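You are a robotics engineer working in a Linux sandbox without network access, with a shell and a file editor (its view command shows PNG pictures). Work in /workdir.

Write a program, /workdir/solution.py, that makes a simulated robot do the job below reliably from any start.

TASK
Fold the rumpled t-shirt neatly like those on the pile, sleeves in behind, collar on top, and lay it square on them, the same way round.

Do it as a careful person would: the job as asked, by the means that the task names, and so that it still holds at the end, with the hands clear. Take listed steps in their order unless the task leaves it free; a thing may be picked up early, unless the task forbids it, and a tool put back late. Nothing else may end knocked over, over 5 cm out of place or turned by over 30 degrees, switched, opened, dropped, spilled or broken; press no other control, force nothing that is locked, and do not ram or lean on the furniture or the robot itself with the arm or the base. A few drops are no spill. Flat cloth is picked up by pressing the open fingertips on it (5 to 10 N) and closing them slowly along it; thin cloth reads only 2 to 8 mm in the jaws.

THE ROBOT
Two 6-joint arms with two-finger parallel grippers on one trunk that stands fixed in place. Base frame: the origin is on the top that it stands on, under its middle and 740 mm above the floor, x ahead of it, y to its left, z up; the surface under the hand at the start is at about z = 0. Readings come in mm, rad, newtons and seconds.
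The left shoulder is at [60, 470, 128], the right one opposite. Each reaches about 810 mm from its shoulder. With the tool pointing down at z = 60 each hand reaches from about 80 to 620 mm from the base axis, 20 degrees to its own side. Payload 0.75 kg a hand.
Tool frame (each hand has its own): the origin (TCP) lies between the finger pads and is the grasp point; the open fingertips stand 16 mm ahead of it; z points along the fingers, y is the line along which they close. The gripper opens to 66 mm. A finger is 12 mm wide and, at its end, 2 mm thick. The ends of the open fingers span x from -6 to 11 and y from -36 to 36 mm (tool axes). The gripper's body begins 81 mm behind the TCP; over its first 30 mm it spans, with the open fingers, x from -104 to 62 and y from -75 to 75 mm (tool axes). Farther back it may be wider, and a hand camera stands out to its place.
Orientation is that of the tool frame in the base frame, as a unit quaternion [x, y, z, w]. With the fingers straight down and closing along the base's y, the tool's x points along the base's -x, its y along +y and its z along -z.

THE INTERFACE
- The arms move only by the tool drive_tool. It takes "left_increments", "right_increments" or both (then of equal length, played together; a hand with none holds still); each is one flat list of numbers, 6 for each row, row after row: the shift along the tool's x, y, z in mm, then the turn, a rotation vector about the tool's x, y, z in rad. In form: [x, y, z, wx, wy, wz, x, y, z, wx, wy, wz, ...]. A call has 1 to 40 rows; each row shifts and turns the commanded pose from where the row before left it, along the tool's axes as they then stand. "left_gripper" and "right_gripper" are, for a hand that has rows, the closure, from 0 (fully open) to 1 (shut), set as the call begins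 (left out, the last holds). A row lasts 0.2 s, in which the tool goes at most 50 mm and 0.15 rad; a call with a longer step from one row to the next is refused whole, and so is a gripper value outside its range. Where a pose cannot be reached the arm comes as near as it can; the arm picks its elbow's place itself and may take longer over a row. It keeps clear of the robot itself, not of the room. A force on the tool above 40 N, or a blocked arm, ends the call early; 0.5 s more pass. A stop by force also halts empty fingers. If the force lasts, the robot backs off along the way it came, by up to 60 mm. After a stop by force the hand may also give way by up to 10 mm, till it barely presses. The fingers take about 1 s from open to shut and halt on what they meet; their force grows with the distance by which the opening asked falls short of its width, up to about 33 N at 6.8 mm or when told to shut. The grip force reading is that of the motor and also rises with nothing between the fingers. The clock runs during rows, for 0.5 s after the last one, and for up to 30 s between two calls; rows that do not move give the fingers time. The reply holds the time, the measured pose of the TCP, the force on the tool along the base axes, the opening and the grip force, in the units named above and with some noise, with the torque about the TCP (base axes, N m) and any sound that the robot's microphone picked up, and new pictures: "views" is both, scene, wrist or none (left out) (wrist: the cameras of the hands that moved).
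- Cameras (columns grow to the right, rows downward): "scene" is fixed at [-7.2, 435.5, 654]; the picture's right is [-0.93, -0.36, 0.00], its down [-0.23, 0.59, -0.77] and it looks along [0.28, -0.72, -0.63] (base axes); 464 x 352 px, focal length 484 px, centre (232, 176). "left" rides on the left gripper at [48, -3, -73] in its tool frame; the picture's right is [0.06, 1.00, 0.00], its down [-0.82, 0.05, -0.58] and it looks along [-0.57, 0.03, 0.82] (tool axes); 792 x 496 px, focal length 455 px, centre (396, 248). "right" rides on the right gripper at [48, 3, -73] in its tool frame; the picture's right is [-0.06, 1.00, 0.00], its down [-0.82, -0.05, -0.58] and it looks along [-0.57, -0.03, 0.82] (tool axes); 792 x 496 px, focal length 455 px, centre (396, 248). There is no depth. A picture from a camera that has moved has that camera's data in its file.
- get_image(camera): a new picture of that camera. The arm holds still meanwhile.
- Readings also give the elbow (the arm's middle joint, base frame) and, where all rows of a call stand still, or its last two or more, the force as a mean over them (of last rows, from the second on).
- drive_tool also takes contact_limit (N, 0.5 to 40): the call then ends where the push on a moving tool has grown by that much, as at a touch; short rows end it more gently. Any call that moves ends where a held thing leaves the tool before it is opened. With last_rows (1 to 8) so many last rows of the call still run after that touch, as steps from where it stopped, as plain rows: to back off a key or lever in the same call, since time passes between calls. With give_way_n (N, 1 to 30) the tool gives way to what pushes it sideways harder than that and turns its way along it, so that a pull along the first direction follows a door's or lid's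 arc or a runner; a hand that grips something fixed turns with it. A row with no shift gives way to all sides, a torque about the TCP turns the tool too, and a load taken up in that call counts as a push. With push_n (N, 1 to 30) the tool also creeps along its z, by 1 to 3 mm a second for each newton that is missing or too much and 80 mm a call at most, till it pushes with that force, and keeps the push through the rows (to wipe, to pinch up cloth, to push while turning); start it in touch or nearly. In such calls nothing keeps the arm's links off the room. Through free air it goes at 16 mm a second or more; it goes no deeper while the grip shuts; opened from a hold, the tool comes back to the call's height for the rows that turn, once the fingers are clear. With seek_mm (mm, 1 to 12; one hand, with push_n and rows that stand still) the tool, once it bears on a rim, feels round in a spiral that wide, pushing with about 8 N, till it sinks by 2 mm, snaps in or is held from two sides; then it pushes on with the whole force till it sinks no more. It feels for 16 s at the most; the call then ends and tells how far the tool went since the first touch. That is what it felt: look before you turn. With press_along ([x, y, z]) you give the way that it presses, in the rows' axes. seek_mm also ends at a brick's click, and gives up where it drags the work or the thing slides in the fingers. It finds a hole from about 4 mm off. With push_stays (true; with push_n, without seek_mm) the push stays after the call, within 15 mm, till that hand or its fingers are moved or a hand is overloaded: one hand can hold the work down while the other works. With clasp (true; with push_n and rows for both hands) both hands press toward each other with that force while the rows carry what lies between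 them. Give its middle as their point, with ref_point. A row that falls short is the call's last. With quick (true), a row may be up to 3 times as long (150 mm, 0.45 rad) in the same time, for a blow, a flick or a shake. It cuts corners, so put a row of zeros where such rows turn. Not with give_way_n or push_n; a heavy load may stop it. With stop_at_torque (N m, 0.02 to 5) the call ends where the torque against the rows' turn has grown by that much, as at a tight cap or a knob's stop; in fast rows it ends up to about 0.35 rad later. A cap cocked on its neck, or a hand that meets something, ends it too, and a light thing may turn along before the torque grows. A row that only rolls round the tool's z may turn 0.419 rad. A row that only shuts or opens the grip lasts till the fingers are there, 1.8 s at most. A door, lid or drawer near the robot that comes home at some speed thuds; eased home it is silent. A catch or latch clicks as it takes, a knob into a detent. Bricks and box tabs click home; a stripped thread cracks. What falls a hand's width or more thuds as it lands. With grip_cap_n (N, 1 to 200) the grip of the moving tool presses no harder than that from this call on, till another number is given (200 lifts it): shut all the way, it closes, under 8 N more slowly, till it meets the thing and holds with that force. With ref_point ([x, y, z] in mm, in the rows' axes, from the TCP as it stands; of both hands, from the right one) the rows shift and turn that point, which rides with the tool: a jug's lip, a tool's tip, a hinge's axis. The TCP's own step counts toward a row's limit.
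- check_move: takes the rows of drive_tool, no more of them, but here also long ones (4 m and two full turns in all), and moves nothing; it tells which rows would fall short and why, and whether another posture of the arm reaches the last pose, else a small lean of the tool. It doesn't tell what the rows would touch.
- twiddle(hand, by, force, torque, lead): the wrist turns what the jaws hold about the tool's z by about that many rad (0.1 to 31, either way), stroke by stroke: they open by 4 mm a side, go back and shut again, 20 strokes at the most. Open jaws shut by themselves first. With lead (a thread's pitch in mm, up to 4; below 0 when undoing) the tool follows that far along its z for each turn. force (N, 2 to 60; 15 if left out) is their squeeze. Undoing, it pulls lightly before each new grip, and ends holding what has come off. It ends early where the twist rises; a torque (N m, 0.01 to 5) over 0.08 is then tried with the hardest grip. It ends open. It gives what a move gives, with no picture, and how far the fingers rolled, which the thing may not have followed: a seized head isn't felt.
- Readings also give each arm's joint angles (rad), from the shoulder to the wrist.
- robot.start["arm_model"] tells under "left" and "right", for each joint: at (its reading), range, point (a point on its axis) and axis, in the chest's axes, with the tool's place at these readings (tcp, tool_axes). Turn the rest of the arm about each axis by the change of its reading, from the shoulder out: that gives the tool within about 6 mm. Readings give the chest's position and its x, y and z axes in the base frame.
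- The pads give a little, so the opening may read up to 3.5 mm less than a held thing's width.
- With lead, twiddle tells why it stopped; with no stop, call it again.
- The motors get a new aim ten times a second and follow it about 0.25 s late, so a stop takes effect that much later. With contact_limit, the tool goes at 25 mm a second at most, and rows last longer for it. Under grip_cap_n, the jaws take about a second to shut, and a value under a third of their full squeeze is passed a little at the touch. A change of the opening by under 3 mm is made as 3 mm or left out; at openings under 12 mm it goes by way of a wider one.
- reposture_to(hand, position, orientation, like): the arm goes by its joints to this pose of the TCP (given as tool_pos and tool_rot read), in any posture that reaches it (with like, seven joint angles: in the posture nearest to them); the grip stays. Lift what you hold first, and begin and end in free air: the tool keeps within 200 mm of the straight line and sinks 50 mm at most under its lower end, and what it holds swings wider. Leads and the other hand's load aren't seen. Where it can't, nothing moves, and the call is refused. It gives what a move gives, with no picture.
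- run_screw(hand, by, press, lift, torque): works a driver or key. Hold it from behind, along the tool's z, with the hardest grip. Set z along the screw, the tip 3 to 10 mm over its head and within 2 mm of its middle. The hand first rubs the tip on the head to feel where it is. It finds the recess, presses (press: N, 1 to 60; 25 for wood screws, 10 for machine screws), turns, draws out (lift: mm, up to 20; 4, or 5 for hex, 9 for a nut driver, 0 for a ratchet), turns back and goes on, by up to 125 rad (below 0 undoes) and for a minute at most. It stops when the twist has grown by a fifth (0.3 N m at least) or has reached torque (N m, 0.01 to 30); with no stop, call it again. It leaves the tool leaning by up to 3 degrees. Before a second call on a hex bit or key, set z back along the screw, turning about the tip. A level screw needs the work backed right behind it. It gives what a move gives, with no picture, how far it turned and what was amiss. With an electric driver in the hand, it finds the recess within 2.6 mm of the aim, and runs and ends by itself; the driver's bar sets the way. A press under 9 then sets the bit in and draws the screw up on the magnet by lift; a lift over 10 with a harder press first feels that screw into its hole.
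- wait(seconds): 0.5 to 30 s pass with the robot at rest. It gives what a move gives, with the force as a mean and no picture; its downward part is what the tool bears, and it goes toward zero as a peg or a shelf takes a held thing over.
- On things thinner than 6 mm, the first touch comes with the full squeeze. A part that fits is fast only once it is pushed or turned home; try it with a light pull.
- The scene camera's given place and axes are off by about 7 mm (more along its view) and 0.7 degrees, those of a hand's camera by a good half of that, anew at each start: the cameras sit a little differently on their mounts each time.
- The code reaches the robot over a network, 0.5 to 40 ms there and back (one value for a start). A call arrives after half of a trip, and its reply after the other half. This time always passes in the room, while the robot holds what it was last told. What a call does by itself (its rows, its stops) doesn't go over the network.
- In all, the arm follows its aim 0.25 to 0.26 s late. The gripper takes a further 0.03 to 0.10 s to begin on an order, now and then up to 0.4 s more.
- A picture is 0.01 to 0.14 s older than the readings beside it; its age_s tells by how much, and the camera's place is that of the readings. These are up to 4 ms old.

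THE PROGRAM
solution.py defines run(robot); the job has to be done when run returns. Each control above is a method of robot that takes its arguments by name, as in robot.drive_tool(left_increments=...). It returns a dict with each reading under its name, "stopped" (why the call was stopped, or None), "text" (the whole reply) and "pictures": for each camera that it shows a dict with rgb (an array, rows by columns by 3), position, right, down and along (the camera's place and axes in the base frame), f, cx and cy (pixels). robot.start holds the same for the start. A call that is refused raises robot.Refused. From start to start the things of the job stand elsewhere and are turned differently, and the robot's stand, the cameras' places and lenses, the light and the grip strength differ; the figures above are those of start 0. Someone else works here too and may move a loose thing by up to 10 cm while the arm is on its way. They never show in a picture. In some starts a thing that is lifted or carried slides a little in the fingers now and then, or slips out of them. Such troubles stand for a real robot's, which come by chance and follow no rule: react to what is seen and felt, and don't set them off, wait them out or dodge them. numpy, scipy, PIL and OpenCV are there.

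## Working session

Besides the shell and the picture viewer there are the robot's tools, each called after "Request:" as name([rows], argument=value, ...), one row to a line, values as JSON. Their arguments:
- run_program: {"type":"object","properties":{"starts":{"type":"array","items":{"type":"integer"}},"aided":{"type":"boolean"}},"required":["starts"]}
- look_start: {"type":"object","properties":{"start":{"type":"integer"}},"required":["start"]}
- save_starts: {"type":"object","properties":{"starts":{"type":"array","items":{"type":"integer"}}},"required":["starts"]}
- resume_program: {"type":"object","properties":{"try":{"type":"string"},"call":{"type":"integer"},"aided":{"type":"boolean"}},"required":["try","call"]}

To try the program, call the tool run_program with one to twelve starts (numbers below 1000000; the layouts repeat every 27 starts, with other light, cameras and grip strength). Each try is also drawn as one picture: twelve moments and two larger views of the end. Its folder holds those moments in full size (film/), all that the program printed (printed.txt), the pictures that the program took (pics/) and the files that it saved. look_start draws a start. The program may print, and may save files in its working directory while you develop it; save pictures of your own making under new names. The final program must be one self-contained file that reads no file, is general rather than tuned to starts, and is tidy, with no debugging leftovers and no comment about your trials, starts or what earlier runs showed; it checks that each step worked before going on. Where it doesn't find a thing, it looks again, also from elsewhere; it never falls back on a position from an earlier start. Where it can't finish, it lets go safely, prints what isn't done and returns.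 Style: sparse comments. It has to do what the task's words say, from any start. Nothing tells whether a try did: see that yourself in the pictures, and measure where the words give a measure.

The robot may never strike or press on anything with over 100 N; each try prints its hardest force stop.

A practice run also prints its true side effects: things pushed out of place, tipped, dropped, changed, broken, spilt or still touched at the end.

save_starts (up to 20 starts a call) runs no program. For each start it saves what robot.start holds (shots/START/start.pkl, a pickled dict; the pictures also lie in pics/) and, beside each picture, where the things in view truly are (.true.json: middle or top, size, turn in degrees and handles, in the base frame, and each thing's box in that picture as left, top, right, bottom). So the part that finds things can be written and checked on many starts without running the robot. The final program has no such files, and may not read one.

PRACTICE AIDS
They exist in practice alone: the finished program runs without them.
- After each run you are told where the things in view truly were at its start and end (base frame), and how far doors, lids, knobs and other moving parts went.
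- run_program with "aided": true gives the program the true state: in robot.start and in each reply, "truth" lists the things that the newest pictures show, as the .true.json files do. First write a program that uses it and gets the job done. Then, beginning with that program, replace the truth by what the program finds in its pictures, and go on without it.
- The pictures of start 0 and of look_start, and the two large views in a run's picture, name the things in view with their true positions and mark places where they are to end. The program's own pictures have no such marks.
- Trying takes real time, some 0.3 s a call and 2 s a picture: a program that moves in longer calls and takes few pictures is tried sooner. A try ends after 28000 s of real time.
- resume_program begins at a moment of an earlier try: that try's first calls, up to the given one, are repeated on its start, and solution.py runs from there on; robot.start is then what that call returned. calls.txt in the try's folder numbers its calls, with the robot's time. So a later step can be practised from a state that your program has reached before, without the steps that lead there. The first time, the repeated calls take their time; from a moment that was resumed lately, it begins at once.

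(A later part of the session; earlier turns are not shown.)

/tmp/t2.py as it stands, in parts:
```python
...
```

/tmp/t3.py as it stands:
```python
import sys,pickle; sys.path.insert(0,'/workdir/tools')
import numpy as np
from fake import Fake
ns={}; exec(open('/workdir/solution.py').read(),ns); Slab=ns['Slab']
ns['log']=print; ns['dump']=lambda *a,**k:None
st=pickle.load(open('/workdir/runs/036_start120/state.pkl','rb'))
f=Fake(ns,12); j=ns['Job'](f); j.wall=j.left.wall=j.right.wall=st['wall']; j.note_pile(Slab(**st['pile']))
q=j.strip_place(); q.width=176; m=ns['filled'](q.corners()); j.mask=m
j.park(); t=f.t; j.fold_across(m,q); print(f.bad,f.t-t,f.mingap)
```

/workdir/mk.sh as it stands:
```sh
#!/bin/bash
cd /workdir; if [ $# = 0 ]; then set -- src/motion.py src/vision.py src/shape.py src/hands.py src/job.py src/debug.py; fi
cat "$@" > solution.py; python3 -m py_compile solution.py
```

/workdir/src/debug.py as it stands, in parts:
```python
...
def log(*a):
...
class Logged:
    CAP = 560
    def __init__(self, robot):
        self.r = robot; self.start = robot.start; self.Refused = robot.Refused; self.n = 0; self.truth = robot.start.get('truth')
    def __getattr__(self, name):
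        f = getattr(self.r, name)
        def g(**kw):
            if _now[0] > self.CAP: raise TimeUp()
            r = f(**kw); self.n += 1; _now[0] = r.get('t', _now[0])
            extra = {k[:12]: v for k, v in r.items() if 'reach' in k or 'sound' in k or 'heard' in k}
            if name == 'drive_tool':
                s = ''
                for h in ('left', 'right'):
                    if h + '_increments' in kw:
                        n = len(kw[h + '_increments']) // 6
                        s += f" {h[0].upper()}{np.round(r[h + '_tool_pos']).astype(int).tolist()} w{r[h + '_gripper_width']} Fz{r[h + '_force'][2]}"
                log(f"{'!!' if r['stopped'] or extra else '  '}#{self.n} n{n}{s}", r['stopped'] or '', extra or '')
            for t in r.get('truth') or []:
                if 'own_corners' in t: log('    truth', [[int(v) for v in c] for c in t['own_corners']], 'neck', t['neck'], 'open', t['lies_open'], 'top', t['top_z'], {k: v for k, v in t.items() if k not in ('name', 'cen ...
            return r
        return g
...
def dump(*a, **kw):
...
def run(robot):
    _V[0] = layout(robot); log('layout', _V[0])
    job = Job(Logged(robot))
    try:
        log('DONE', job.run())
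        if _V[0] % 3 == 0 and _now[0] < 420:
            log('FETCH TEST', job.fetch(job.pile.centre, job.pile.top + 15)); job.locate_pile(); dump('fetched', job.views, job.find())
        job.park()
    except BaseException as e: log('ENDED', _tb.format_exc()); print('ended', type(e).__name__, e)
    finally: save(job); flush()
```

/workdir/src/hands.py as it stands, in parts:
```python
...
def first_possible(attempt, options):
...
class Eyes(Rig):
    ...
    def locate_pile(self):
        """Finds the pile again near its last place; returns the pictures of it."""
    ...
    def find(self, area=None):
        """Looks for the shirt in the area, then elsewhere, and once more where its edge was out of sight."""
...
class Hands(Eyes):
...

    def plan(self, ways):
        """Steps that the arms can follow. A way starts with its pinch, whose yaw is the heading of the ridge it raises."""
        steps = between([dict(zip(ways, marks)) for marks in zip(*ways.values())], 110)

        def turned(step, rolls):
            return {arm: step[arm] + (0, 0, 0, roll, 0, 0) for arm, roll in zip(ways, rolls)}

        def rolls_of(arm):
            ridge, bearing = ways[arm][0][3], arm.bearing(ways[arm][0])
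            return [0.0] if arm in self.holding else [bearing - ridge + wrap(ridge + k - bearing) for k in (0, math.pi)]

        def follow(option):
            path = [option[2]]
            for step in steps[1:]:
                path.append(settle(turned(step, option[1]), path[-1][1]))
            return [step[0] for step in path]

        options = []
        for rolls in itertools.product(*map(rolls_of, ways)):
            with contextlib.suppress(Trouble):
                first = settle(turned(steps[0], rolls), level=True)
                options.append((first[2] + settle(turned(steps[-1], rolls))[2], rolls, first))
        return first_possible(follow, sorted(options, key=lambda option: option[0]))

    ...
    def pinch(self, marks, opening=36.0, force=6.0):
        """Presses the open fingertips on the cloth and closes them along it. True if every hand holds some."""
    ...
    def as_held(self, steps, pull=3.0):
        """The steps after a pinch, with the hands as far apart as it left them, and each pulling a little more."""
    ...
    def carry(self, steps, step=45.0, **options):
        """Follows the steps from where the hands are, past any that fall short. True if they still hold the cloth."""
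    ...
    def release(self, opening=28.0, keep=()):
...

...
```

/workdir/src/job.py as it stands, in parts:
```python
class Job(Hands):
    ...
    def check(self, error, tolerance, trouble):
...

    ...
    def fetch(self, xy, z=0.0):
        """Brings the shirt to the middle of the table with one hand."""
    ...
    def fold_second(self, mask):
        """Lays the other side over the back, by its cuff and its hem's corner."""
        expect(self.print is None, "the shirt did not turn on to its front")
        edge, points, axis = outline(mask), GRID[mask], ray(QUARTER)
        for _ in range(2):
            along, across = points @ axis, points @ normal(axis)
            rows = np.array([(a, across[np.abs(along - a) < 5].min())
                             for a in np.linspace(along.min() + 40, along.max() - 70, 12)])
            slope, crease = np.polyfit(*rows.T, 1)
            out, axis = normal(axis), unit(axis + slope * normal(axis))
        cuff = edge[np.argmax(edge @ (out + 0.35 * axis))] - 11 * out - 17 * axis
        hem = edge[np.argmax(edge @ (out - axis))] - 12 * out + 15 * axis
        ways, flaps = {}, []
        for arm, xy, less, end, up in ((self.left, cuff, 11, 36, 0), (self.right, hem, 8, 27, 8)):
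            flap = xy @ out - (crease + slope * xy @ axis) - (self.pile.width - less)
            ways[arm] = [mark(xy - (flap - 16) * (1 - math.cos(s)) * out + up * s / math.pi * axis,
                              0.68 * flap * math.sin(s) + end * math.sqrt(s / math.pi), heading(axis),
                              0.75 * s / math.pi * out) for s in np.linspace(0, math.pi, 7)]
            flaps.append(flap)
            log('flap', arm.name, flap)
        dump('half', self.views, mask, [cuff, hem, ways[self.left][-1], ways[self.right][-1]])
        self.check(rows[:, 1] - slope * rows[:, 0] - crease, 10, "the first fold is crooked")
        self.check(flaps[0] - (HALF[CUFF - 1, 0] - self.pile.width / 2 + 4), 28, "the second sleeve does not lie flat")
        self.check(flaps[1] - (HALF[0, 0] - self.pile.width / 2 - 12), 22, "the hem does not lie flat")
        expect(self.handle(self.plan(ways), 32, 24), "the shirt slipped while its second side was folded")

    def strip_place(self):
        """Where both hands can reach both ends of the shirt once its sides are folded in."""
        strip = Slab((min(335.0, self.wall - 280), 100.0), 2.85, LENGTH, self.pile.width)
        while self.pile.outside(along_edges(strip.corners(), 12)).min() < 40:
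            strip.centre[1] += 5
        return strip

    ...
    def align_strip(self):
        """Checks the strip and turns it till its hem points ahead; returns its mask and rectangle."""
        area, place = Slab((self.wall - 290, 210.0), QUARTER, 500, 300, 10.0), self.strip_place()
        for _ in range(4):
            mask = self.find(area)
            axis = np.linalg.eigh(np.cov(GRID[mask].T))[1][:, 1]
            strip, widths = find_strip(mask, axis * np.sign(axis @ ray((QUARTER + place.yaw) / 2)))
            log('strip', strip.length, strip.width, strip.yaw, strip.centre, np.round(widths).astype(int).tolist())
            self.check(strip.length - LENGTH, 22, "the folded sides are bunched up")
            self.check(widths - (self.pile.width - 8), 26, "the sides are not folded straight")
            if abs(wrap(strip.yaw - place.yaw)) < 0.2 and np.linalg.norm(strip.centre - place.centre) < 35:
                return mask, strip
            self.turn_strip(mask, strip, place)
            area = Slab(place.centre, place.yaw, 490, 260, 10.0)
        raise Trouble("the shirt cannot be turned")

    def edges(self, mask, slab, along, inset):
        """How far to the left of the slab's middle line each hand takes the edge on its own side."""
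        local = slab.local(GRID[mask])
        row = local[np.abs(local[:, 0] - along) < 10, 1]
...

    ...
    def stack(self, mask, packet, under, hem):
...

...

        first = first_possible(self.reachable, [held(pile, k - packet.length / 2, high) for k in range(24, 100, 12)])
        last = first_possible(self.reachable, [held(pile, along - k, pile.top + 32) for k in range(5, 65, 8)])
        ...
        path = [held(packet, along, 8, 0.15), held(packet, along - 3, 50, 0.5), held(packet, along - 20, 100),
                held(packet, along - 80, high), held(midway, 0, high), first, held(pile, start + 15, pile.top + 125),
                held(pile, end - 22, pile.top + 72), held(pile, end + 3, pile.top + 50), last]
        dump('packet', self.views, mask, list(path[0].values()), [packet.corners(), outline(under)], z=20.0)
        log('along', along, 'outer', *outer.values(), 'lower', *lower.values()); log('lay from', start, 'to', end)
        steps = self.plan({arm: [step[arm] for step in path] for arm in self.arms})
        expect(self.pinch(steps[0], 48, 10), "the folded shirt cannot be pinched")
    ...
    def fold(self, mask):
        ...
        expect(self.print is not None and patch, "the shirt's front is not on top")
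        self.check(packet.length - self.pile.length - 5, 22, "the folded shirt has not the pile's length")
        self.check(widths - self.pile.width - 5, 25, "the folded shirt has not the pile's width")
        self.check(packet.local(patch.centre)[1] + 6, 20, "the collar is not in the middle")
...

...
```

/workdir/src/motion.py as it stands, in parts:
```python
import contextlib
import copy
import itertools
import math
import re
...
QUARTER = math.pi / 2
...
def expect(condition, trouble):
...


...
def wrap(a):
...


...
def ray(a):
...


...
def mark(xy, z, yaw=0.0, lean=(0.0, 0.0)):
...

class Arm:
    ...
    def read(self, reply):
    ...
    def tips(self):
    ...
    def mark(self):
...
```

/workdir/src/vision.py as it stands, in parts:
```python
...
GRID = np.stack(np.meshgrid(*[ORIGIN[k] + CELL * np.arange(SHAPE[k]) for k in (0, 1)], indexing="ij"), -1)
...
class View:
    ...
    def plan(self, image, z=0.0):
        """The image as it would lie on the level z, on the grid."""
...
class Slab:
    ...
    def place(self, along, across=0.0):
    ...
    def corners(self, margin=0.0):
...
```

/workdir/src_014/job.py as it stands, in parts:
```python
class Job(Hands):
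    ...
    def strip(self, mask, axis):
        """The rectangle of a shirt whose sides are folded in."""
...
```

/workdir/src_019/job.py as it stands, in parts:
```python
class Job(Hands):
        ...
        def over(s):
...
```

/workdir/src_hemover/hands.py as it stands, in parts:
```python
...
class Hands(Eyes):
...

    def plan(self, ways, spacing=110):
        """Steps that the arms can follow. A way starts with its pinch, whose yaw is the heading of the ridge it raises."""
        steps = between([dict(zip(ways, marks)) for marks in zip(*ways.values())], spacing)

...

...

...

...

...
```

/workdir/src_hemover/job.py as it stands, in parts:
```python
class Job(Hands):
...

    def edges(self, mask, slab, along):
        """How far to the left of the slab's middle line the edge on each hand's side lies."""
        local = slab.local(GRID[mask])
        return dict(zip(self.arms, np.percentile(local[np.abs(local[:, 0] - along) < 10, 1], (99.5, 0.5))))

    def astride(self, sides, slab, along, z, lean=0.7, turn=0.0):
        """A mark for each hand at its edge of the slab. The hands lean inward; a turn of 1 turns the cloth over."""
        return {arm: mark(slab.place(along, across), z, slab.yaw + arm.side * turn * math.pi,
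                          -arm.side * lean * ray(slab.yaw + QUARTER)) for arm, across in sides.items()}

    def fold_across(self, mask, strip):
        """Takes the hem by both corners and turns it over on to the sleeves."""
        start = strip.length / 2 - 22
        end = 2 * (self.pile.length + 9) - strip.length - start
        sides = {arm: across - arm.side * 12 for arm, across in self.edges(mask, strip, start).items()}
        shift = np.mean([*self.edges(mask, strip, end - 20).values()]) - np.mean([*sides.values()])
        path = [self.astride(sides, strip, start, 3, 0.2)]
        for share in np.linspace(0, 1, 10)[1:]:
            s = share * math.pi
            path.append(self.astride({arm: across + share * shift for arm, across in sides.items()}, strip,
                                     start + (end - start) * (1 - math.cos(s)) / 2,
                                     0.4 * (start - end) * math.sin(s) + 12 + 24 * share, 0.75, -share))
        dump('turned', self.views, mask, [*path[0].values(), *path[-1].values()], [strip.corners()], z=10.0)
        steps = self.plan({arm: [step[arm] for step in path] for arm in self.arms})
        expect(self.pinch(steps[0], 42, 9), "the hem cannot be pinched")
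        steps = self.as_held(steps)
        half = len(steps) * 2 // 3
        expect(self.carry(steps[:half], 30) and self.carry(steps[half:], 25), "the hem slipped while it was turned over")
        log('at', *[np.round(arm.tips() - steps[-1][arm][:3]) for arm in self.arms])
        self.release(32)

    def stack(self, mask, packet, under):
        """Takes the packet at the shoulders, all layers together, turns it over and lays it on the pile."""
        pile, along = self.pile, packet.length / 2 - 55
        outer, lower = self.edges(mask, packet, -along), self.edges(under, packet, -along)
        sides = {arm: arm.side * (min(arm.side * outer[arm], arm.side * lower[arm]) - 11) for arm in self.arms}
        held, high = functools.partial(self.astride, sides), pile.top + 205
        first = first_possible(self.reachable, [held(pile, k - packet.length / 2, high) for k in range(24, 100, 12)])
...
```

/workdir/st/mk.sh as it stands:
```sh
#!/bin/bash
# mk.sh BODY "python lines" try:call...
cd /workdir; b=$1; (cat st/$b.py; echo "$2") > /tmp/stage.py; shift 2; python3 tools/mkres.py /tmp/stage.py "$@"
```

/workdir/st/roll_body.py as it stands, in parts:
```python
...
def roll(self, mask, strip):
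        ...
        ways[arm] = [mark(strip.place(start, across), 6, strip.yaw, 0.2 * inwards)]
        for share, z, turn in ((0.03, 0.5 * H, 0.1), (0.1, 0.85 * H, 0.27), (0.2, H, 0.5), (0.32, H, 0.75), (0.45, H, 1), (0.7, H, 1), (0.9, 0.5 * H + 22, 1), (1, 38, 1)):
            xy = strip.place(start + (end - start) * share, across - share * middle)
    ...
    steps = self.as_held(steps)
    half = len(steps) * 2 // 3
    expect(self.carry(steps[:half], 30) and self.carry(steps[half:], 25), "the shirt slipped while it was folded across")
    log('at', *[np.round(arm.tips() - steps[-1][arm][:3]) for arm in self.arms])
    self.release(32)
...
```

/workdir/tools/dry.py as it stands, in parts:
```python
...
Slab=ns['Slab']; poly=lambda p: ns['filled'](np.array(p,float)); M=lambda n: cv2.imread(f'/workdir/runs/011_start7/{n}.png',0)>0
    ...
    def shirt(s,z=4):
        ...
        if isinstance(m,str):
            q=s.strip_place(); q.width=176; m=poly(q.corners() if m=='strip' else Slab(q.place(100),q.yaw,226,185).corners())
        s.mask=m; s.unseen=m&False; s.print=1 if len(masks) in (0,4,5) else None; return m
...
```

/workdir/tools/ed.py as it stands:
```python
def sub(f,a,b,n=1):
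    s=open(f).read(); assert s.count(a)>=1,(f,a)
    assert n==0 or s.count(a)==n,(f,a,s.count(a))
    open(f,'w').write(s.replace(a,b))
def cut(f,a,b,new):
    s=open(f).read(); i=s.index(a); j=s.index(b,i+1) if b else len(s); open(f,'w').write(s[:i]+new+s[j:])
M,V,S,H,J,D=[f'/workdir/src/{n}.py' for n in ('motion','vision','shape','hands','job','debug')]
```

View /workdir/runs/040_start120/film.png

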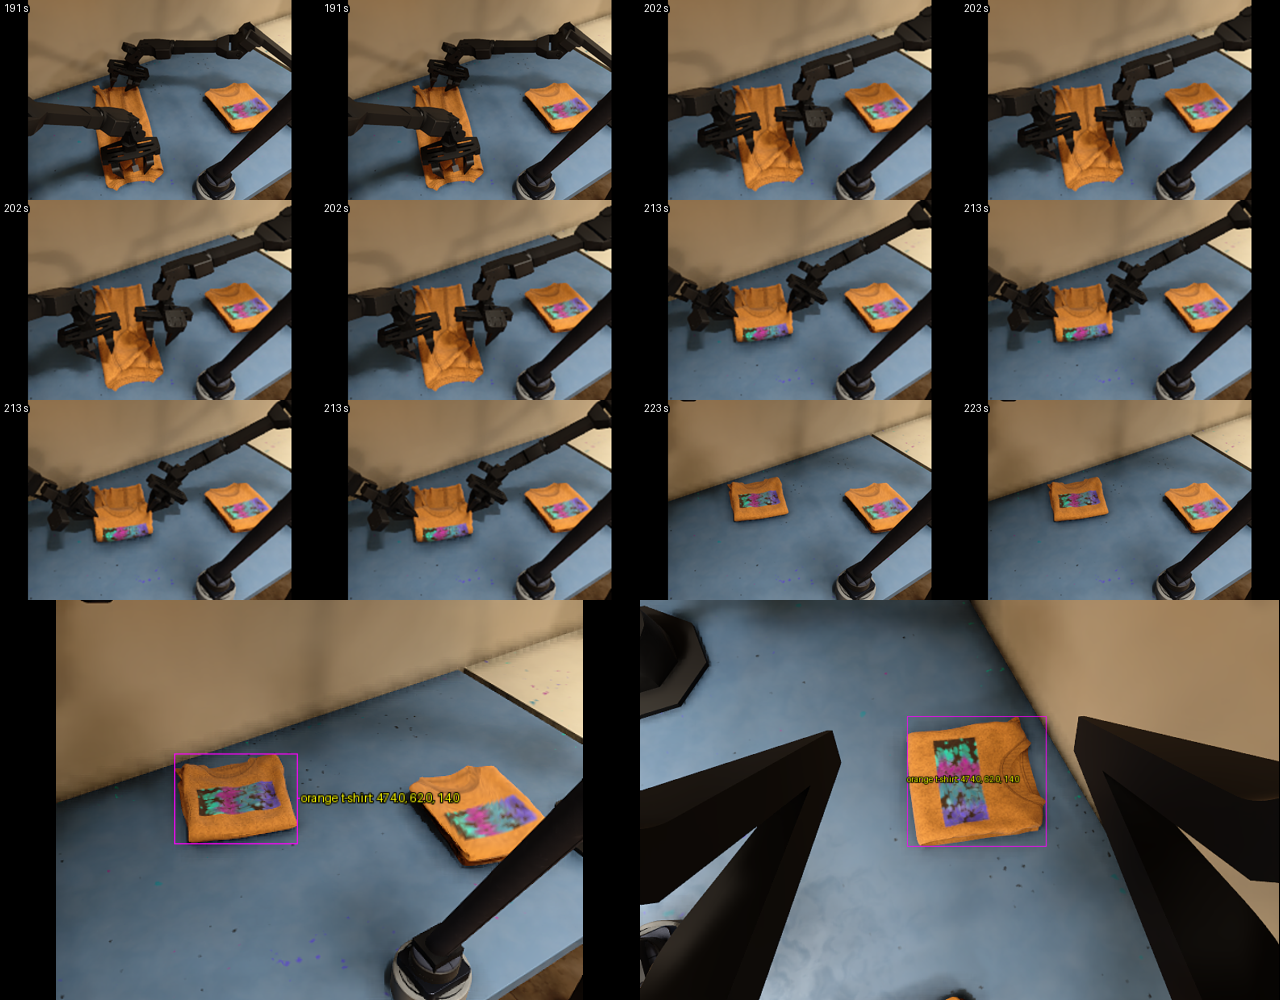

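```bash
cd /workdir && python3 - <<'EOF'
import cv2,numpy as np
a=[cv2.imread(f'runs/040_start120/pics/124_{h}.png') for h in('left','right')]
cv2.imwrite('view/b.png',np.hstack(a))
EOF
python3 tools/sheet2.py 040 packet all 150 650 -120 260 2.5 2; cat runs/040_start120/log.txt | cut -c1-250; grep -B3 -A1 "packet 226" runs/036_start120/log.txt | cut -c1-300
```

```text
[192] resumed 036_start120 80 0
[193]     truth [[565, 122, 34], [523, 9, 11], [242, 185, 8], [217, 66, 25]] neck [141.0, 167.0, 2.0] open 0.5 top 36.0 {'corners': [[160.0, 235.0, 3.0], [122.0, 81.0, 9.0], [501.0, -49.0, 13.0], [565.0, 122.0, 34.0]]}
[194]     truth [[565, 122, 34], [523, 9, 11], [242, 185, 8], [217, 66, 25]] neck [141.0, 167.0, 2.0] open 0.5 top 36.0 {'corners': [[160.0, 235.0, 3.0], [122.0, 81.0, 9.0], [501.0, -49.0, 13.0], [565.0, 122.0, 34.0]]}
[197]   #83 n11 L[212, 100, 499] w65.6 Fz-13.0 R[272, -107, 487] w65.6 Fz0.1  
[197]     truth [[565, 122, 34], [523, 9, 11], [242, 185, 8], [217, 66, 25]] neck [141.0, 167.0, 2.0] open 0.5 top 36.0 {'corners': [[160.0, 235.0, 3.0], [122.0, 81.0, 9.0], [501.0, -49.0, 13.0], [565.0, 122.0, 34.0]]}
[197] unseen 0
[197] strip 421.98 180.11 [187, 180, 180, 180, 181, 180, 181, 181, 177, 174, 172, 172, 172, 169]
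[202]   #84 n21 L[213, 216, 92] w41.6 Fz3.8 R[169, 68, 84] w41.6 Fz-2.2  
[202]     truth [[565, 122, 34], [523, 9, 11], [242, 185, 8], [217, 66, 25]] neck [141.0, 167.0, 2.0] open 0.5 top 36.0 {'corners': [[160.0, 235.0, 3.0], [122.0, 81.0, 9.0], [501.0, -49.0, 13.0], [565.0, 122.0, 34.0]]}
[203]   #85 n2 L[212, 218, 32] w41.6 Fz3.7 R[169, 70, 26] w41.6 Fz3.8  
[203]     truth [[565, 122, 34], [523, 9, 11], [242, 185, 8], [217, 66, 25]] neck [141.0, 167.0, 2.0] open 0.5 top 36.0 {'corners': [[160.0, 235.0, 3.0], [122.0, 81.0, 9.0], [501.0, -49.0, 13.0], [565.0, 122.0, 34.0]]}
[205]   #86 n5 L[213, 216, 18] w42.1 Fz21.0 R[170, 72, 19] w42.4 Fz15.4  
[205]     truth [[565, 122, 35], [523, 9, 11], [242, 185, 8], [217, 67, 26]] neck [141.0, 167.0, 2.0] open 0.5 top 36.0 {'corners': [[160.0, 235.0, 3.0], [123.0, 81.0, 10.0], [501.0, -49.0, 13.0], [565.0, 122.0, 35.0]]}
[206]   #87 n2 L[213, 216, 18] w41.9 Fz10.2 R[170, 72, 19] w42.7 Fz13.3  
[206]     truth [[565, 122, 35], [523, 9, 11], [242, 185, 8], [217, 67, 26]] neck [141.0, 167.0, 2.0] open 0.5 top 36.0 {'corners': [[160.0, 235.0, 3.0], [123.0, 81.0, 10.0], [501.0, -49.0, 13.0], [565.0, 122.0, 35.0]]}
[206] touch [ 3.  2. -4.] [ 2. -3. -3.]
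[208]   #88 n2 L[213, 214, 16] w3.2 Fz11.6 R[169, 75, 17] w3.2 Fz12.1  
[208]     truth [[564, 120, 36], [523, 10, 11], [239, 185, 9], [211, 81, 24]] neck [141.0, 166.0, 2.0] open 0.5 top 37.0 {'corners': [[163.0, 233.0, 10.0], [120.0, 87.0, 10.0], [503.0, -48.0, 13.0], [563.0, 125.0, 25.0]]}
[208] shut (array([ 3.,  0., -6.]), 3.2) (array([ 2.,  1., -5.]), 3.2)
[208] as held 3.99 -1.5
[213]   #89 n25 L[361, 185, 66] w3.2 Fz0.8 R[311, 17, 64] w3.0 Fz0.1  
[213]     truth [[566, 124, 32], [523, 10, 11], [336, 140, 30], [297, 81, 16]] neck [391.0, 89.0, 46.0] open 0.34 top 77.0 {'corners': [[315.0, 201.0, 39.0], [258.0, 36.0, 34.0], [503.0, -49.0, 12.0], [564.0, 128.0, 22.0]]}
[216]   #90 n9 L[548, 124, 36] w3.2 Fz1.1 R[500, -41, 40] w3.0 Fz1.7  
[216]     truth [[598, 121, 24], [554, 3, 11], [509, 80, 7], [440, 56, 13]] neck [575.0, 35.0, 13.0] open 0.27 top 48.0 {'corners': [[412.0, 176.0, 14.0], [354.0, 1.0, 12.0], [534.0, -57.0, 10.0], [598.0, 132.0, 23.0]]}
[216] at [-4.  6. -6.] [ -4.  -3. -11.]
[218]   #91 n1 L[551, 124, 36] w32.1 Fz0.9 R[501, -41, 40] w32.1 Fz-0.8  
[218]     truth [[598, 122, 19], [554, 3, 9], [509, 80, 6], [440, 56, 13]] neck [578.0, 35.0, 6.0] open 0.28 top 45.0 {'corners': [[412.0, 176.0, 12.0], [354.0, 1.0, 10.0], [535.0, -57.0, 10.0], [598.0, 133.0, 23.0]]}
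[219]   #92 n3 L[560, 153, 113] w32.1 Fz-4.1 R[493, -70, 118] w32.1 Fz-4.7  
[219]     truth [[598, 122, 20], [554, 3, 9], [509, 80, 6], [440, 56, 13]] neck [578.0, 35.0, 6.0] open 0.28 top 45.0 {'corners': [[412.0, 176.0, 12.0], [354.0, 1.0, 10.0], [535.0, -57.0, 10.0], [598.0, 133.0, 23.0]]}
[220]     truth [[598, 122, 20], [554, 3, 9], [509, 80, 6], [440, 56, 13]] neck [578.0, 35.0, 6.0] open 0.28 top 45.0 {'corners': [[412.0, 176.0, 12.0], [354.0, 1.0, 10.0], [535.0, -57.0, 10.0], [598.0, 133.0, 23.0]]}
[221]     truth [[598, 122, 20], [554, 3, 9], [509, 80, 6], [440, 56, 13]] neck [578.0, 35.0, 6.0] open 0.28 top 45.0 {'corners': [[412.0, 176.0, 12.0], [354.0, 1.0, 10.0], [535.0, -57.0, 10.0], [598.0, 133.0, 23.0]]}
[223]   #95 n9 L[352, 108, 486] w65.9 Fz13.6 R[326, -60, 484] w65.9 Fz-6.7  
[223]     truth [[598, 122, 20], [554, 3, 9], [509, 80, 6], [440, 56, 13]] neck [578.0, 35.0, 6.0] open 0.28 top 45.0 {'corners': [[412.0, 176.0, 12.0], [354.0, 1.0, 10.0], [535.0, -57.0, 10.0], [598.0, 133.0, 23.0]]}
[223] unseen 0
[223] packet 208.36 192.94 -0.27 [189, 189, 189, 189, 189, 191, 193, 193, 195, 196, 198, 200, 201, 202]
[223]   #96 n6 L[343, 114, 498] w65.9 Fz-13.8 R[318, -65, 495] w65.9 Fz6.3  
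[223]     truth [[561, 88, 17], [518, 10, 10], [448, 5, 9], [442, 111, 7]] neck [580.0, 29.0, 2.0] open 0.32 top 51.0 {'corners': [[400.0, 184.0, 25.0], [336.0, 11.0, 10.0], [534.0, -62.0, 24.0], [601.0, 105.0, 12.0]]}
[223] unseen 0
[223] packet 226.99 218.16 -0.38 [196, 199, 204, 207, 213, 217, 224, 228, 231, 231, 230, 227, 219, 214]
[223] check the folded shirt has not the pile's length 5.59 22 Traceback (most recent call last):
  File "/workdir/tools/sheet2.py", line 15, in <module>
    ims.append(lab(cv2.resize(im,None,fx=sc/k,fy=sc/k,interpolation=cv2.INTER_CUBIC if sc>k else cv2.INTER_AREA),r.split('start')[-1]+' '+os.path.basename(f)[1:-4]))
                   ~~~~~~~~~~^^^^^^^^^^^^^^^^^^^^^^^^^^^^^^^^^^^^^^^^^^^^^^^^^^^^^^^^^^^^^^^^^^^^^^^^^^^^^^^^^^^
cv2.error: OpenCV(4.12.0) /io/opencv/modules/imgproc/src/resize.cpp:4208: error: (-215:Assertion failed) !ssize.empty() in function 'resize'
```

View /workdir/view/b.png

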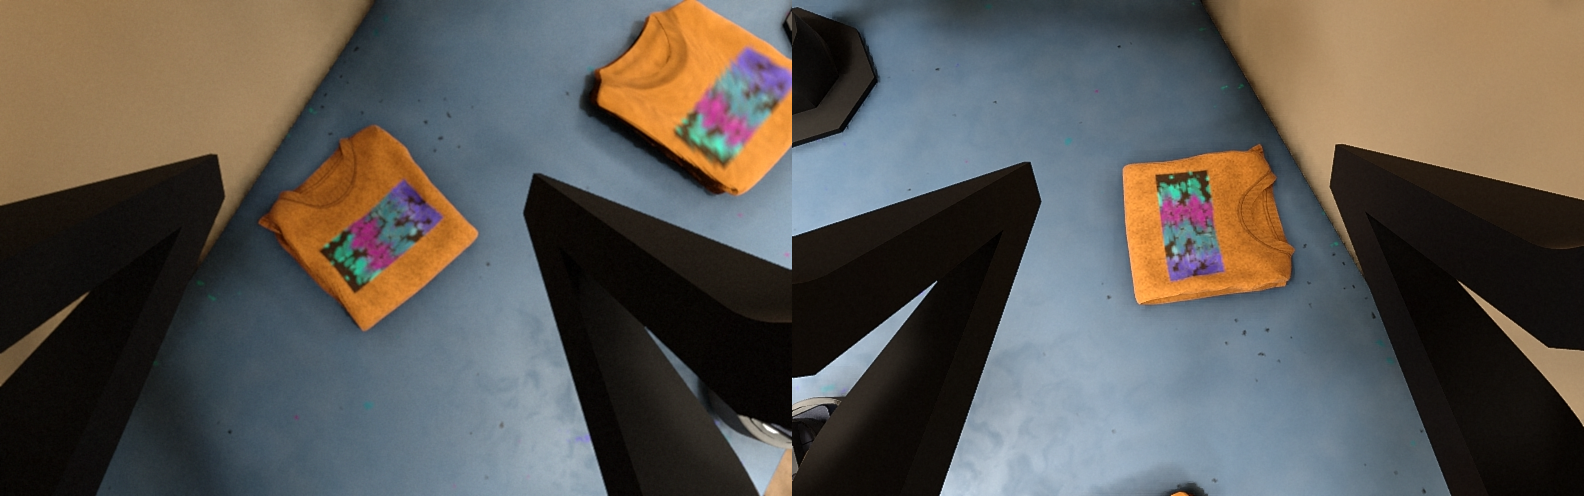

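View /workdir/view/a.png

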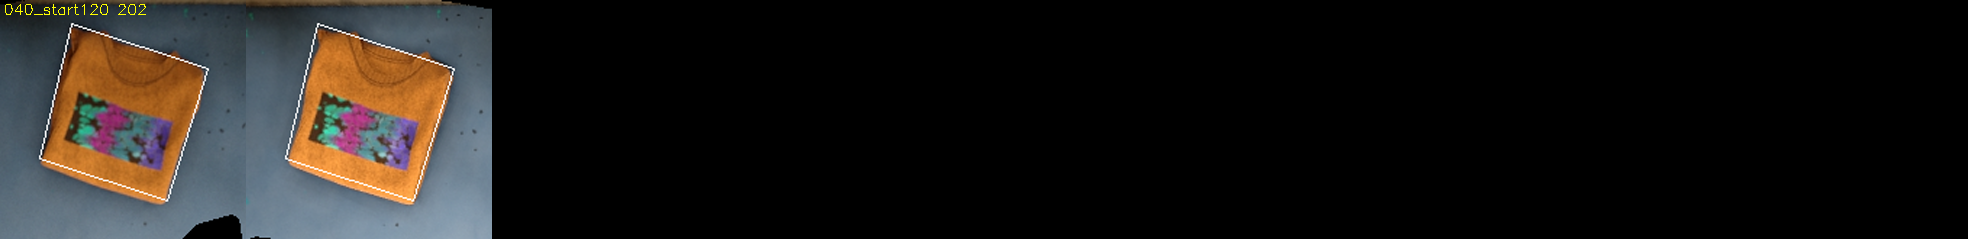

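```bash
cd /workdir && python3 - <<'EOF'
s=open('st/roll_body.py').read()
s=s.replace("((0.03, 0.5 * H, 0.1), (0.1, 0.85 * H, 0.27), (0.2, H, 0.5), (0.32, H, 0.75), (0.45, H, 1), (0.7, H, 1), (0.9, 0.5 * H + 22, 1), (1, 38, 1))","PATH")
s=s.replace("""    half = len(steps) * 2 // 3
    expect(self.carry(steps[:half], 30) and self.carry(steps[half:], 25), "the shirt slipped while it was folded across")
""","""    self.carry(steps[:-4], 30)
    for st in steps[-4:]: self.carry([st], 25)
""")
open('st/roll_body.py','w').write(s)
EOF
st/mk.sh roll_body "PATH=((0.03,32,.1),(0.1,58,.27),(0.2,70,.5),(0.32,75,.75),(0.45,80,1),(0.7,90,1),(0.87,95,1),(0.97,68,1),(1,38,1))" 036_start120:80; cd /tmp; python3 /tmp/t3.py
```

```text
touch [ 1.  3. 14.] [ 2. -4. 13.]
shut (array([ 1.,  3., 14.]), 5) (array([ 2., -4., 13.]), 5)
as held 5.777027268673899 -5.763570320929929
at [-0. -0. -0.] [-0. -0. -0.]
0 20.8 40.885715102990716
```

Request:
resume_program(try="036_start120", call=80, aided=true)

```text
start 120: the program ran to its end; ended at 225 s after 20 calls; force stops 0; side effects: none; picture: runs/041_start120/film.png
truly, at the start (base frame, mm): orange t-shirt middle [173.0, 64.0, 26.0], its own corners (two of the hem, then the upper outer ends) [[187.0, 51.0, 1.0], [178.0, 118.0, 1.0], [172.0, 159.0, 5.0], [205.0, -29.0, 1.0]], the middle of its top edge [218.0, 170.0, 1.0], 24% lying open; folded orange t-shirt middle [210.0, -279.0, 31.0], turned -101.0 degrees; folded orange t-shirt middle [219.0, -293.0, 10.0], turned -103.0 degrees
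truly, at the end (base frame, mm): orange t-shirt middle [460.0, 64.0, 15.0], its own corners (two of the hem, then the upper outer ends) [[570.0, 121.0, 8.0], [524.0, 8.0, 10.0], [447.0, 58.0, 9.0], [421.0, 91.0, 16.0]], the middle of its top edge [577.0, 31.0, 2.0], 29% lying open
packet 220 [193, 193, 194, 194, 194, 193, 195, 196, 198, 199, 202, 204, 204, 202]
```

```bash
cd /workdir; python3 /tmp/t2.py 041; sed -n '/as held/,$p' runs/041_start120/log.txt | cut -c1-250 | head -18; python3 - <<'EOF'
import cv2,numpy as np,glob
f=sorted(glob.glob('/workdir/runs/041_start120/pics/*_left.png'))[-1]
a=[cv2.imread(f.replace('left',h)) for h in('left','right')]
b=cv2.imread('/workdir/view/a.png')[:, :492]; b=cv2.resize(b,None,fx=2,fy=2)
b=np.pad(b,((0,0),(0,1584-b.shape[1]),(0,0)))
cv2.imwrite('/workdir/view/b.png',np.vstack([np.hstack(a),b]))
EOF
```

```text
[208] as held 2.99 -1.38
[213]   #89 n25 L[360, 182, 82] w3.2 Fz0.2 R[311, 16, 72] w3.0 Fz-2.8  
[213]     truth [[565, 126, 31], [523, 10, 11], [346, 127, 27], [297, 86, 20]] neck [387.0, 90.0, 49.0] open 0.34 top 93.0 {'corners': [[319.0, 198.0, 49.0], [259.0, 34.0, 38.0], [503.0, -49.0, 12.0], [565.0, 126.0, 31.0]]}
[215]   #90 n4 L[448, 154, 90] w3.2 Fz-0.5 R[396, -10, 93] w3.0 Fz0.6  
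[215]     truth [[565, 124, 35], [523, 10, 11], [407, 85, 5], [364, 91, 13]] neck [472.0, 62.0, 63.0] open 0.29 top 102.0 {'corners': [[361.0, 192.0, 26.0], [302.0, 18.0, 20.0], [503.0, -49.0, 12.0], [563.0, 129.0, 25.0]]}
[216]   #91 n3 L[506, 135, 93] w3.2 Fz-0.7 R[456, -28, 96] w3.0 Fz-0.1  
[216]     truth [[566, 121, 39], [524, 9, 11], [445, 59, 7], [408, 92, 13]] neck [530.0, 44.0, 67.0] open 0.25 top 104.0 {'corners': [[385.0, 184.0, 16.0], [326.0, 10.0, 15.0], [503.0, -51.0, 11.0], [565.0, 128.0, 30.0]]}
[217]   #92 n2 L[540, 124, 65] w3.2 Fz0.6 R[489, -39, 69] w3.0 Fz0.1  
[217]     truth [[571, 122, 30], [524, 8, 11], [447, 58, 10], [418, 92, 15]] neck [563.0, 34.0, 39.0] open 0.28 top 76.0 {'corners': [[397.0, 180.0, 18.0], [336.0, 7.0, 12.0], [526.0, -54.0, 61.0], [579.0, 122.0, 56.0]]}
[218]   #93 n2 L[553, 121, 36] w3.2 Fz1.9 R[499, -41, 39] w3.0 Fz1.9  
[218]     truth [[571, 120, 17], [524, 8, 11], [448, 58, 10], [421, 91, 16]] neck [574.0, 32.0, 10.0] open 0.29 top 47.0 {'corners': [[401.0, 181.0, 17.0], [339.0, 6.0, 18.0], [536.0, -57.0, 29.0], [590.0, 121.0, 24.0]]}
[218] at [ 1.  5. -5.] [ -5.  -3. -12.]
[220]   #94 n1 L[553, 122, 36] w32.1 Fz1.6 R[499, -41, 39] w32.1 Fz0.5  
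[220]     truth [[570, 121, 9], [524, 8, 10], [447, 58, 9], [421, 91, 16]] neck [577.0, 31.0, 2.0] open 0.29 top 45.0 {'corners': [[401.0, 182.0, 16.0], [338.0, 7.0, 16.0], [538.0, -56.0, 22.0], [594.0, 108.0, 9.0]]}
[221]   #95 n3 L[560, 150, 113] w32.1 Fz-4.5 R[493, -72, 119] w32.1 Fz-6.3  
[221]     truth [[570, 121, 8], [524, 8, 10], [447, 58, 9], [421, 91, 16]] neck [577.0, 31.0, 2.0] open 0.29 top 45.0 {'corners': [[401.0, 182.0, 16.0], [338.0, 7.0, 16.0], [538.0, -56.0, 22.0], [594.0, 108.0, 7.0]]}
[222]     truth [[570, 121, 8], [524, 8, 10], [447, 58, 9], [421, 91, 16]] neck [577.0, 31.0, 2.0] open 0.29 top 45.0 {'corners': [[401.0, 182.0, 16.0], [338.0, 7.0, 16.0], [538.0, -56.0, 22.0], [594.0, 108.0, 7.0]]}
[223]     truth [[570, 121, 8], [524, 8, 10], [447, 58, 9], [421, 91, 16]] neck [577.0, 31.0, 2.0] open 0.29 top 45.0 {'corners': [[401.0, 182.0, 16.0], [338.0, 7.0, 16.0], [538.0, -56.0, 22.0], [594.0, 108.0, 7.0]]}
```

View /workdir/view/b.png

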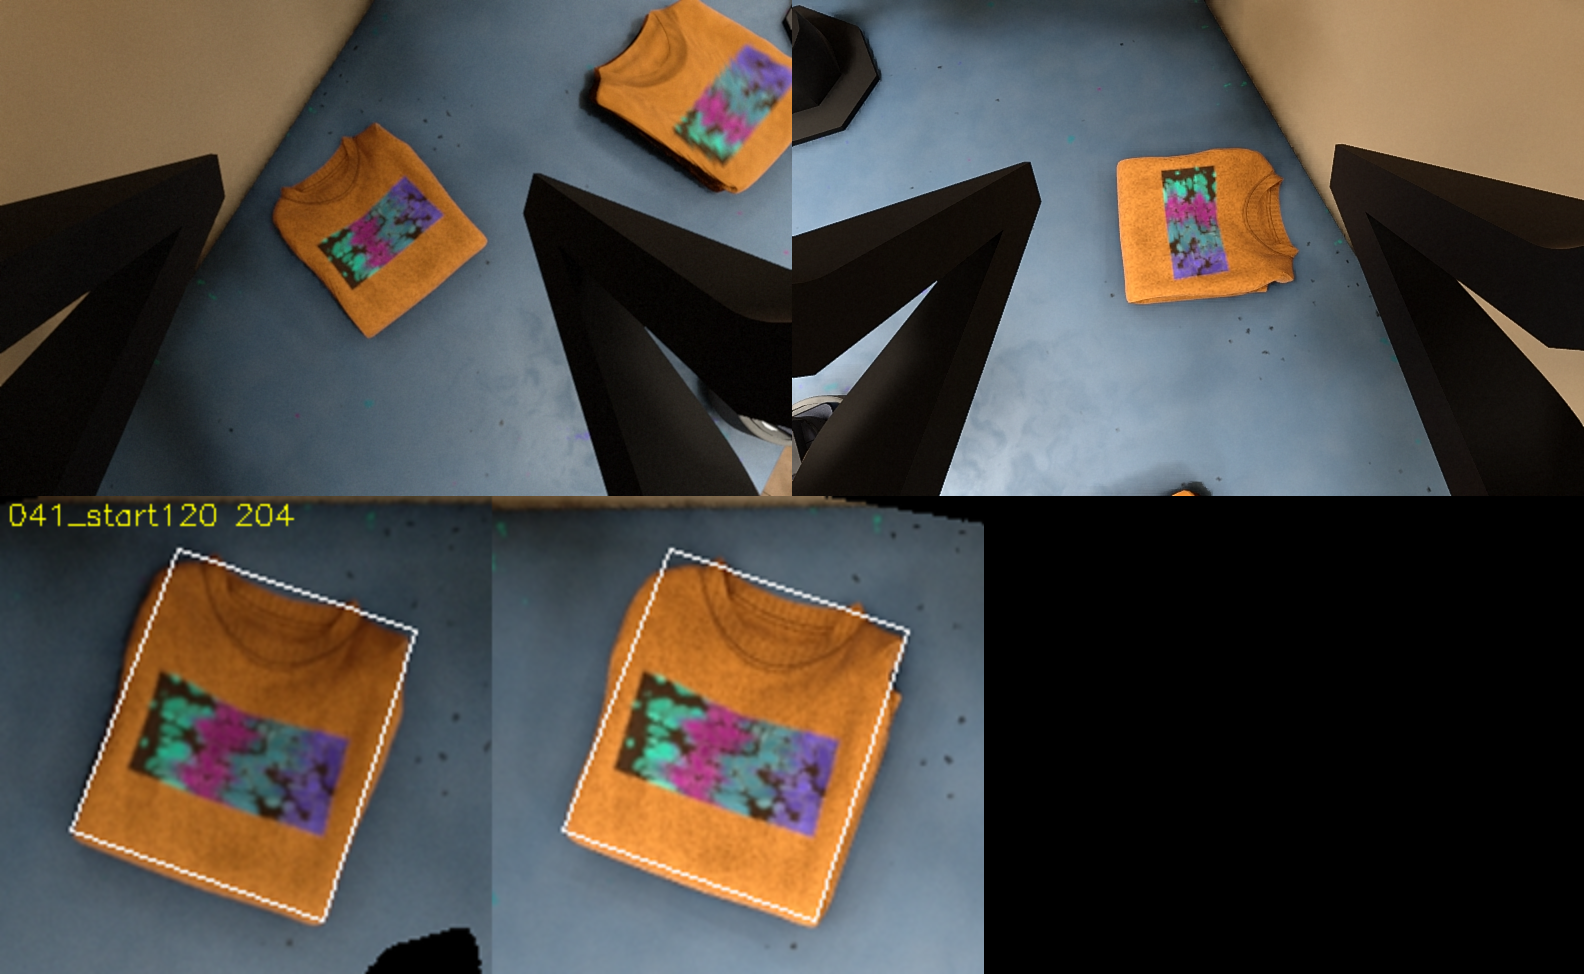

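```bash
cd /workdir && python3 - <<'EOF'
exec(open('tools/ed.py').read())
sub(M,"import copy\n","import copy\nimport functools\n")
sub(H,"def plan(self, ways):","def plan(self, ways, spacing=110):")
sub(H,"zip(*ways.values())], 110)","zip(*ways.values())], spacing)")
sub(J,"((self.left, cuff, 11, 36, 0), (self.right, hem, 8, 27, 8))","((self.left, cuff, 14, 36, 0), (self.right, hem, 13, 27, 8))")
sub(J,"self.pile.width / 2 + 4), 28,","self.pile.width / 2 + 7), 28,")
sub(J,"self.pile.width / 2 - 12), 22,","self.pile.width / 2 - 6), 22,")
sub(J,"self.check(widths - (self.pile.width - 8), 26,","self.check(widths - (self.pile.width - 10), 26,")
sub(J,"min(335.0, self.wall - 280)","min(335.0, self.wall - 286)")
cut(J,"    def edges(","        first = first_possible(self.reachable",'''    def edges(self, mask, slab, along):
        """How far to the left of the slab's middle line the edge on each hand's side lies."""
        local = slab.local(GRID[mask])
        return dict(zip(self.arms, np.percentile(local[np.abs(local[:, 0] - along) < 10, 1], (99.5, 0.5))))

    def astride(self, sides, slab, along, z, lean=0.7, turn=0.0):
        """A mark for each hand at its edge of the slab. The hands lean inward; a turn of 1 turns the cloth over."""
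        return {arm: mark(slab.place(along, across), z, slab.yaw + arm.side * turn * math.pi,
                          -arm.side * lean * ray(slab.yaw + QUARTER)) for arm, across in sides.items()}

    def fold_across(self, mask, strip):
        """Rolls the shoulders over on to the hem: low, so that the sleeves stay in, but clear of the lower half."""
        base = Slab(strip.centre, wrap(strip.yaw + math.pi), strip.length, strip.width)
        start, end = 55 - strip.length / 2, strip.length / 2 + 3
        sides = {arm: across - arm.side * 12 for arm, across in self.edges(mask, base, start).items()}
        middle = np.mean([*sides.values()])
        path = [self.astride(sides, base, start, 6, 0.2)]
        for share, z, turn in ((0.03, 32, 0.1), (0.1, 58, 0.27), (0.2, 70, 0.5), (0.32, 75, 0.75), (0.45, 80, 1),
                               (0.7, 90, 1), (0.87, 96, 1), (0.97, 70, 1), (1, 38, 1)):
            path.append(self.astride({arm: across - share * middle for arm, across in sides.items()}, base,
                                     start + share * (end - start), z, 0.75, turn))
        dump('turned', self.views, mask, [*path[0].values(), *path[-1].values()], [strip.corners()], z=10.0)
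        steps = self.plan({arm: [step[arm] for step in path] for arm in self.arms})
        expect(self.pinch(steps[0], 42, 9), "the shoulders cannot be pinched")
        steps = self.as_held(steps)
        half = len(steps) * 2 // 3
        expect(self.carry(steps[:half], 30) and self.carry(steps[half:], 25), "the shirt slipped while it was folded across")
        log('at', *[np.round(arm.tips() - steps[-1][arm][:3]) for arm in self.arms])
        self.release(32)

    def stack(self, mask, packet, under, hem):
        """Takes the packet by both edges at the shoulders, all layers together, and lays it on the pile."""
        pile, along = self.pile, min(packet.length / 2 - 55, packet.local(hem)[0] - 22)
        outer, lower = self.edges(mask, packet, along), self.edges(under, packet, along)
        sides = {arm: arm.side * (min(arm.side * outer[arm], arm.side * lower[arm]) - 11) for arm in self.arms}
        held, high = functools.partial(self.astride, sides), pile.top + 205
''')
sub(J,'''                held(packet, along - 80, high), held(midway, 0, high), first, held(pile, start + 15, pile.top + 125),
                held(pile, end - 22, pile.top + 72), held(pile, end + 3, pile.top + 50), last]''','''                held(packet, along - 85, high), held(midway, 0, high), first, held(pile, start + 3, pile.top + 165),
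                held(pile, start + 15, pile.top + 125), held(pile, end - 22, pile.top + 72),
                held(pile, end + 3, pile.top + 50), last]''')
sub(J,'''*lower.values()); log('lay from', start, 'to', end)
        steps = self.plan({arm: [step[arm] for step in path] for arm in self.arms})''','''*lower.values()); log('lay from', start, 'to', end)
        steps = self.plan({arm: [step[arm] for step in path] for arm in self.arms}, 65)''')
sub(J,'self.check(widths - self.pile.width - 5, 25,','self.check(widths - self.pile.width - 8, 27,')
sub(J,'self.check(packet.length - self.pile.length - 5, 22,','self.check(packet.length - self.pile.length - 10, 20,')
sub('tools/dry.py',"Slab(q.place(100),q.yaw,226,185)","Slab(q.place(-140),q.yaw,228,195)")
sub(D,'''        if _V[0] % 3 == 0 and _now[0] < 420:
            log('FETCH TEST', job.fetch(job.pile.centre, job.pile.top + 15)); job.locate_pile(); dump('fetched', job.views, job.find())
''','')
EOF
./mk.sh; (python3 tools/dry.py 0 1 2 3 4 5 6 7 8 9 10 11 12 13 > /tmp/d1.txt 2>&1 & python3 tools/dry.py 14 15 16 17 18 19 20 21 22 23 24 25 26 > /tmp/d2.txt 2>&1; wait); cat /tmp/d1.txt /tmp/d2.txt | cut -c1-200
```

```text
   run None fetch True
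0 [ 175. -274.] -0.12 bad 0 t 209 gap 10 cpu 7.5 [(-92, 46)] [255, 272, 272]
   run None fetch True
1 [ 188. -196.] 0.26 bad 0 t 209 gap 27 cpu 7.2 [(-92, 46)] [235, 272, 272]
   run None fetch True
2 [ 249. -203.] 0.4 bad 0 t 210 gap 10 cpu 7.0 [(-91, 47)] [272, 272, 272]
   run None fetch True
3 [ 217. -230.] -0.37 bad 0 t 209 gap 10 cpu 7.5 [(-92, 46)] [255, 272, 272]
BAD 0 right [288. -38. 274.] [ 1.08  0.63  0.46 -0.    2.06  1.08] [0. 0. 0. 0. 0. 0.] 0 0.11
   run None fetch True
4 [ 215. -231.] 0.37 bad 1 t 206 gap 27 cpu 7.3 [(-92, 46)] [235, 272, 272]
   run None fetch True
5 [ 281. -337.] 0.03 bad 0 t 214 gap 10 cpu 7.7 [(-91, 47)] [272, 272, 272]
   run None fetch True
6 [ 234. -166.] 0.51 bad 0 t 213 gap 10 cpu 7.1 [(-92, 46)] [255, 272, 272]
   run None fetch True
7 [ 122. -178.] 0.12 bad 0 t 207 gap 27 cpu 7.2 [(-92, 46)] [235, 272, 272]
   run None fetch True
8 [ 308. -294.] -0.51 bad 0 t 209 gap 10 cpu 6.7 [(-91, 47)] [272, 272, 272]
   run None fetch True
9 [ 144. -256.] -0.05 bad 0 t 210 gap 10 cpu 6.8 [(-80, 46)] [255, 272, 272]
   run None fetch True
10 [ 270. -272.] 0.33 bad 0 t 208 gap 27 cpu 7.0 [(-92, 46)] [235, 272, 272]
   run None fetch True
11 [ 295. -307.] 0.16 bad 0 t 214 gap 10 cpu 7.2 [(-91, 47)] [272, 272, 272]
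   run None fetch True
12 [ 210. -279.] -0.19 bad 0 t 210 gap 10 cpu 7.1 [(-92, 46)] [255, 272, 272]
   run None fetch True
13 [ 227. -234.] -0.42 bad 0 t 209 gap 27 cpu 7.1 [(-92, 46)] [235, 272, 272]
   run None fetch True
14 [ 186. -212.] -0.44 bad 0 t 211 gap 10 cpu 7.3 [(-91, 47)] [272, 272, 272]
   run None fetch True
15 [ 213. -181.] 0.37 bad 0 t 213 gap 10 cpu 7.0 [(-92, 46)] [255, 272, 272]
   run None fetch True
16 [ 177. -183.] 0.26 bad 0 t 209 gap 27 cpu 7.1 [(-92, 46)] [235, 272, 272]
   run None fetch True
17 [ 201. -214.] 0.26 bad 0 t 212 gap 10 cpu 7.4 [(-91, 47)] [272, 272, 272]
BAD 0 right [290.  -9. 228.] [1.11 0.7  0.5  0.   1.96 1.11] [0. 0. 0. 0. 0. 0.] 0 0.09
   run None fetch True
18 [ 246. -284.] -0.31 bad 1 t 210 gap 10 cpu 7.3 [(-92, 46)] [255, 272, 272]
   run None fetch True
19 [ 256. -220.] 0.02 bad 0 t 206 gap 27 cpu 7.5 [(-92, 46)] [235, 272, 272]
   run None fetch True
20 [ 254. -276.] 0.38 bad 0 t 211 gap 10 cpu 7.3 [(-91, 47)] [272, 272, 272]
   run None fetch True
21 [ 236. -271.] 0.28 bad 0 t 213 gap 10 cpu 7.1 [(-92, 46)] [255, 272, 272]
   run None fetch True
22 [ 234. -202.] -0.12 bad 0 t 207 gap 27 cpu 6.6 [(-92, 46)] [235, 272, 272]
Traceback (most recent call last):
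  File "/workdir/tools/dry.py", line 15, in <module>
    p=max([x for x in t if 'folded' in x['name']],key=lambda x:x['centre'][2]); yaw=np.radians([v for k,v in p.items() if 'turn' in k or 'yaw' in k][0]+90)
ValueError: max() iterable argument is empty
```

```bash
cd /workdir && sed -i 's/CAP = 560/CAP = 480/' src/debug.py && ./mk.sh && rm -rf src_042 && cp -r src src_042
```

```text
(no output)
```

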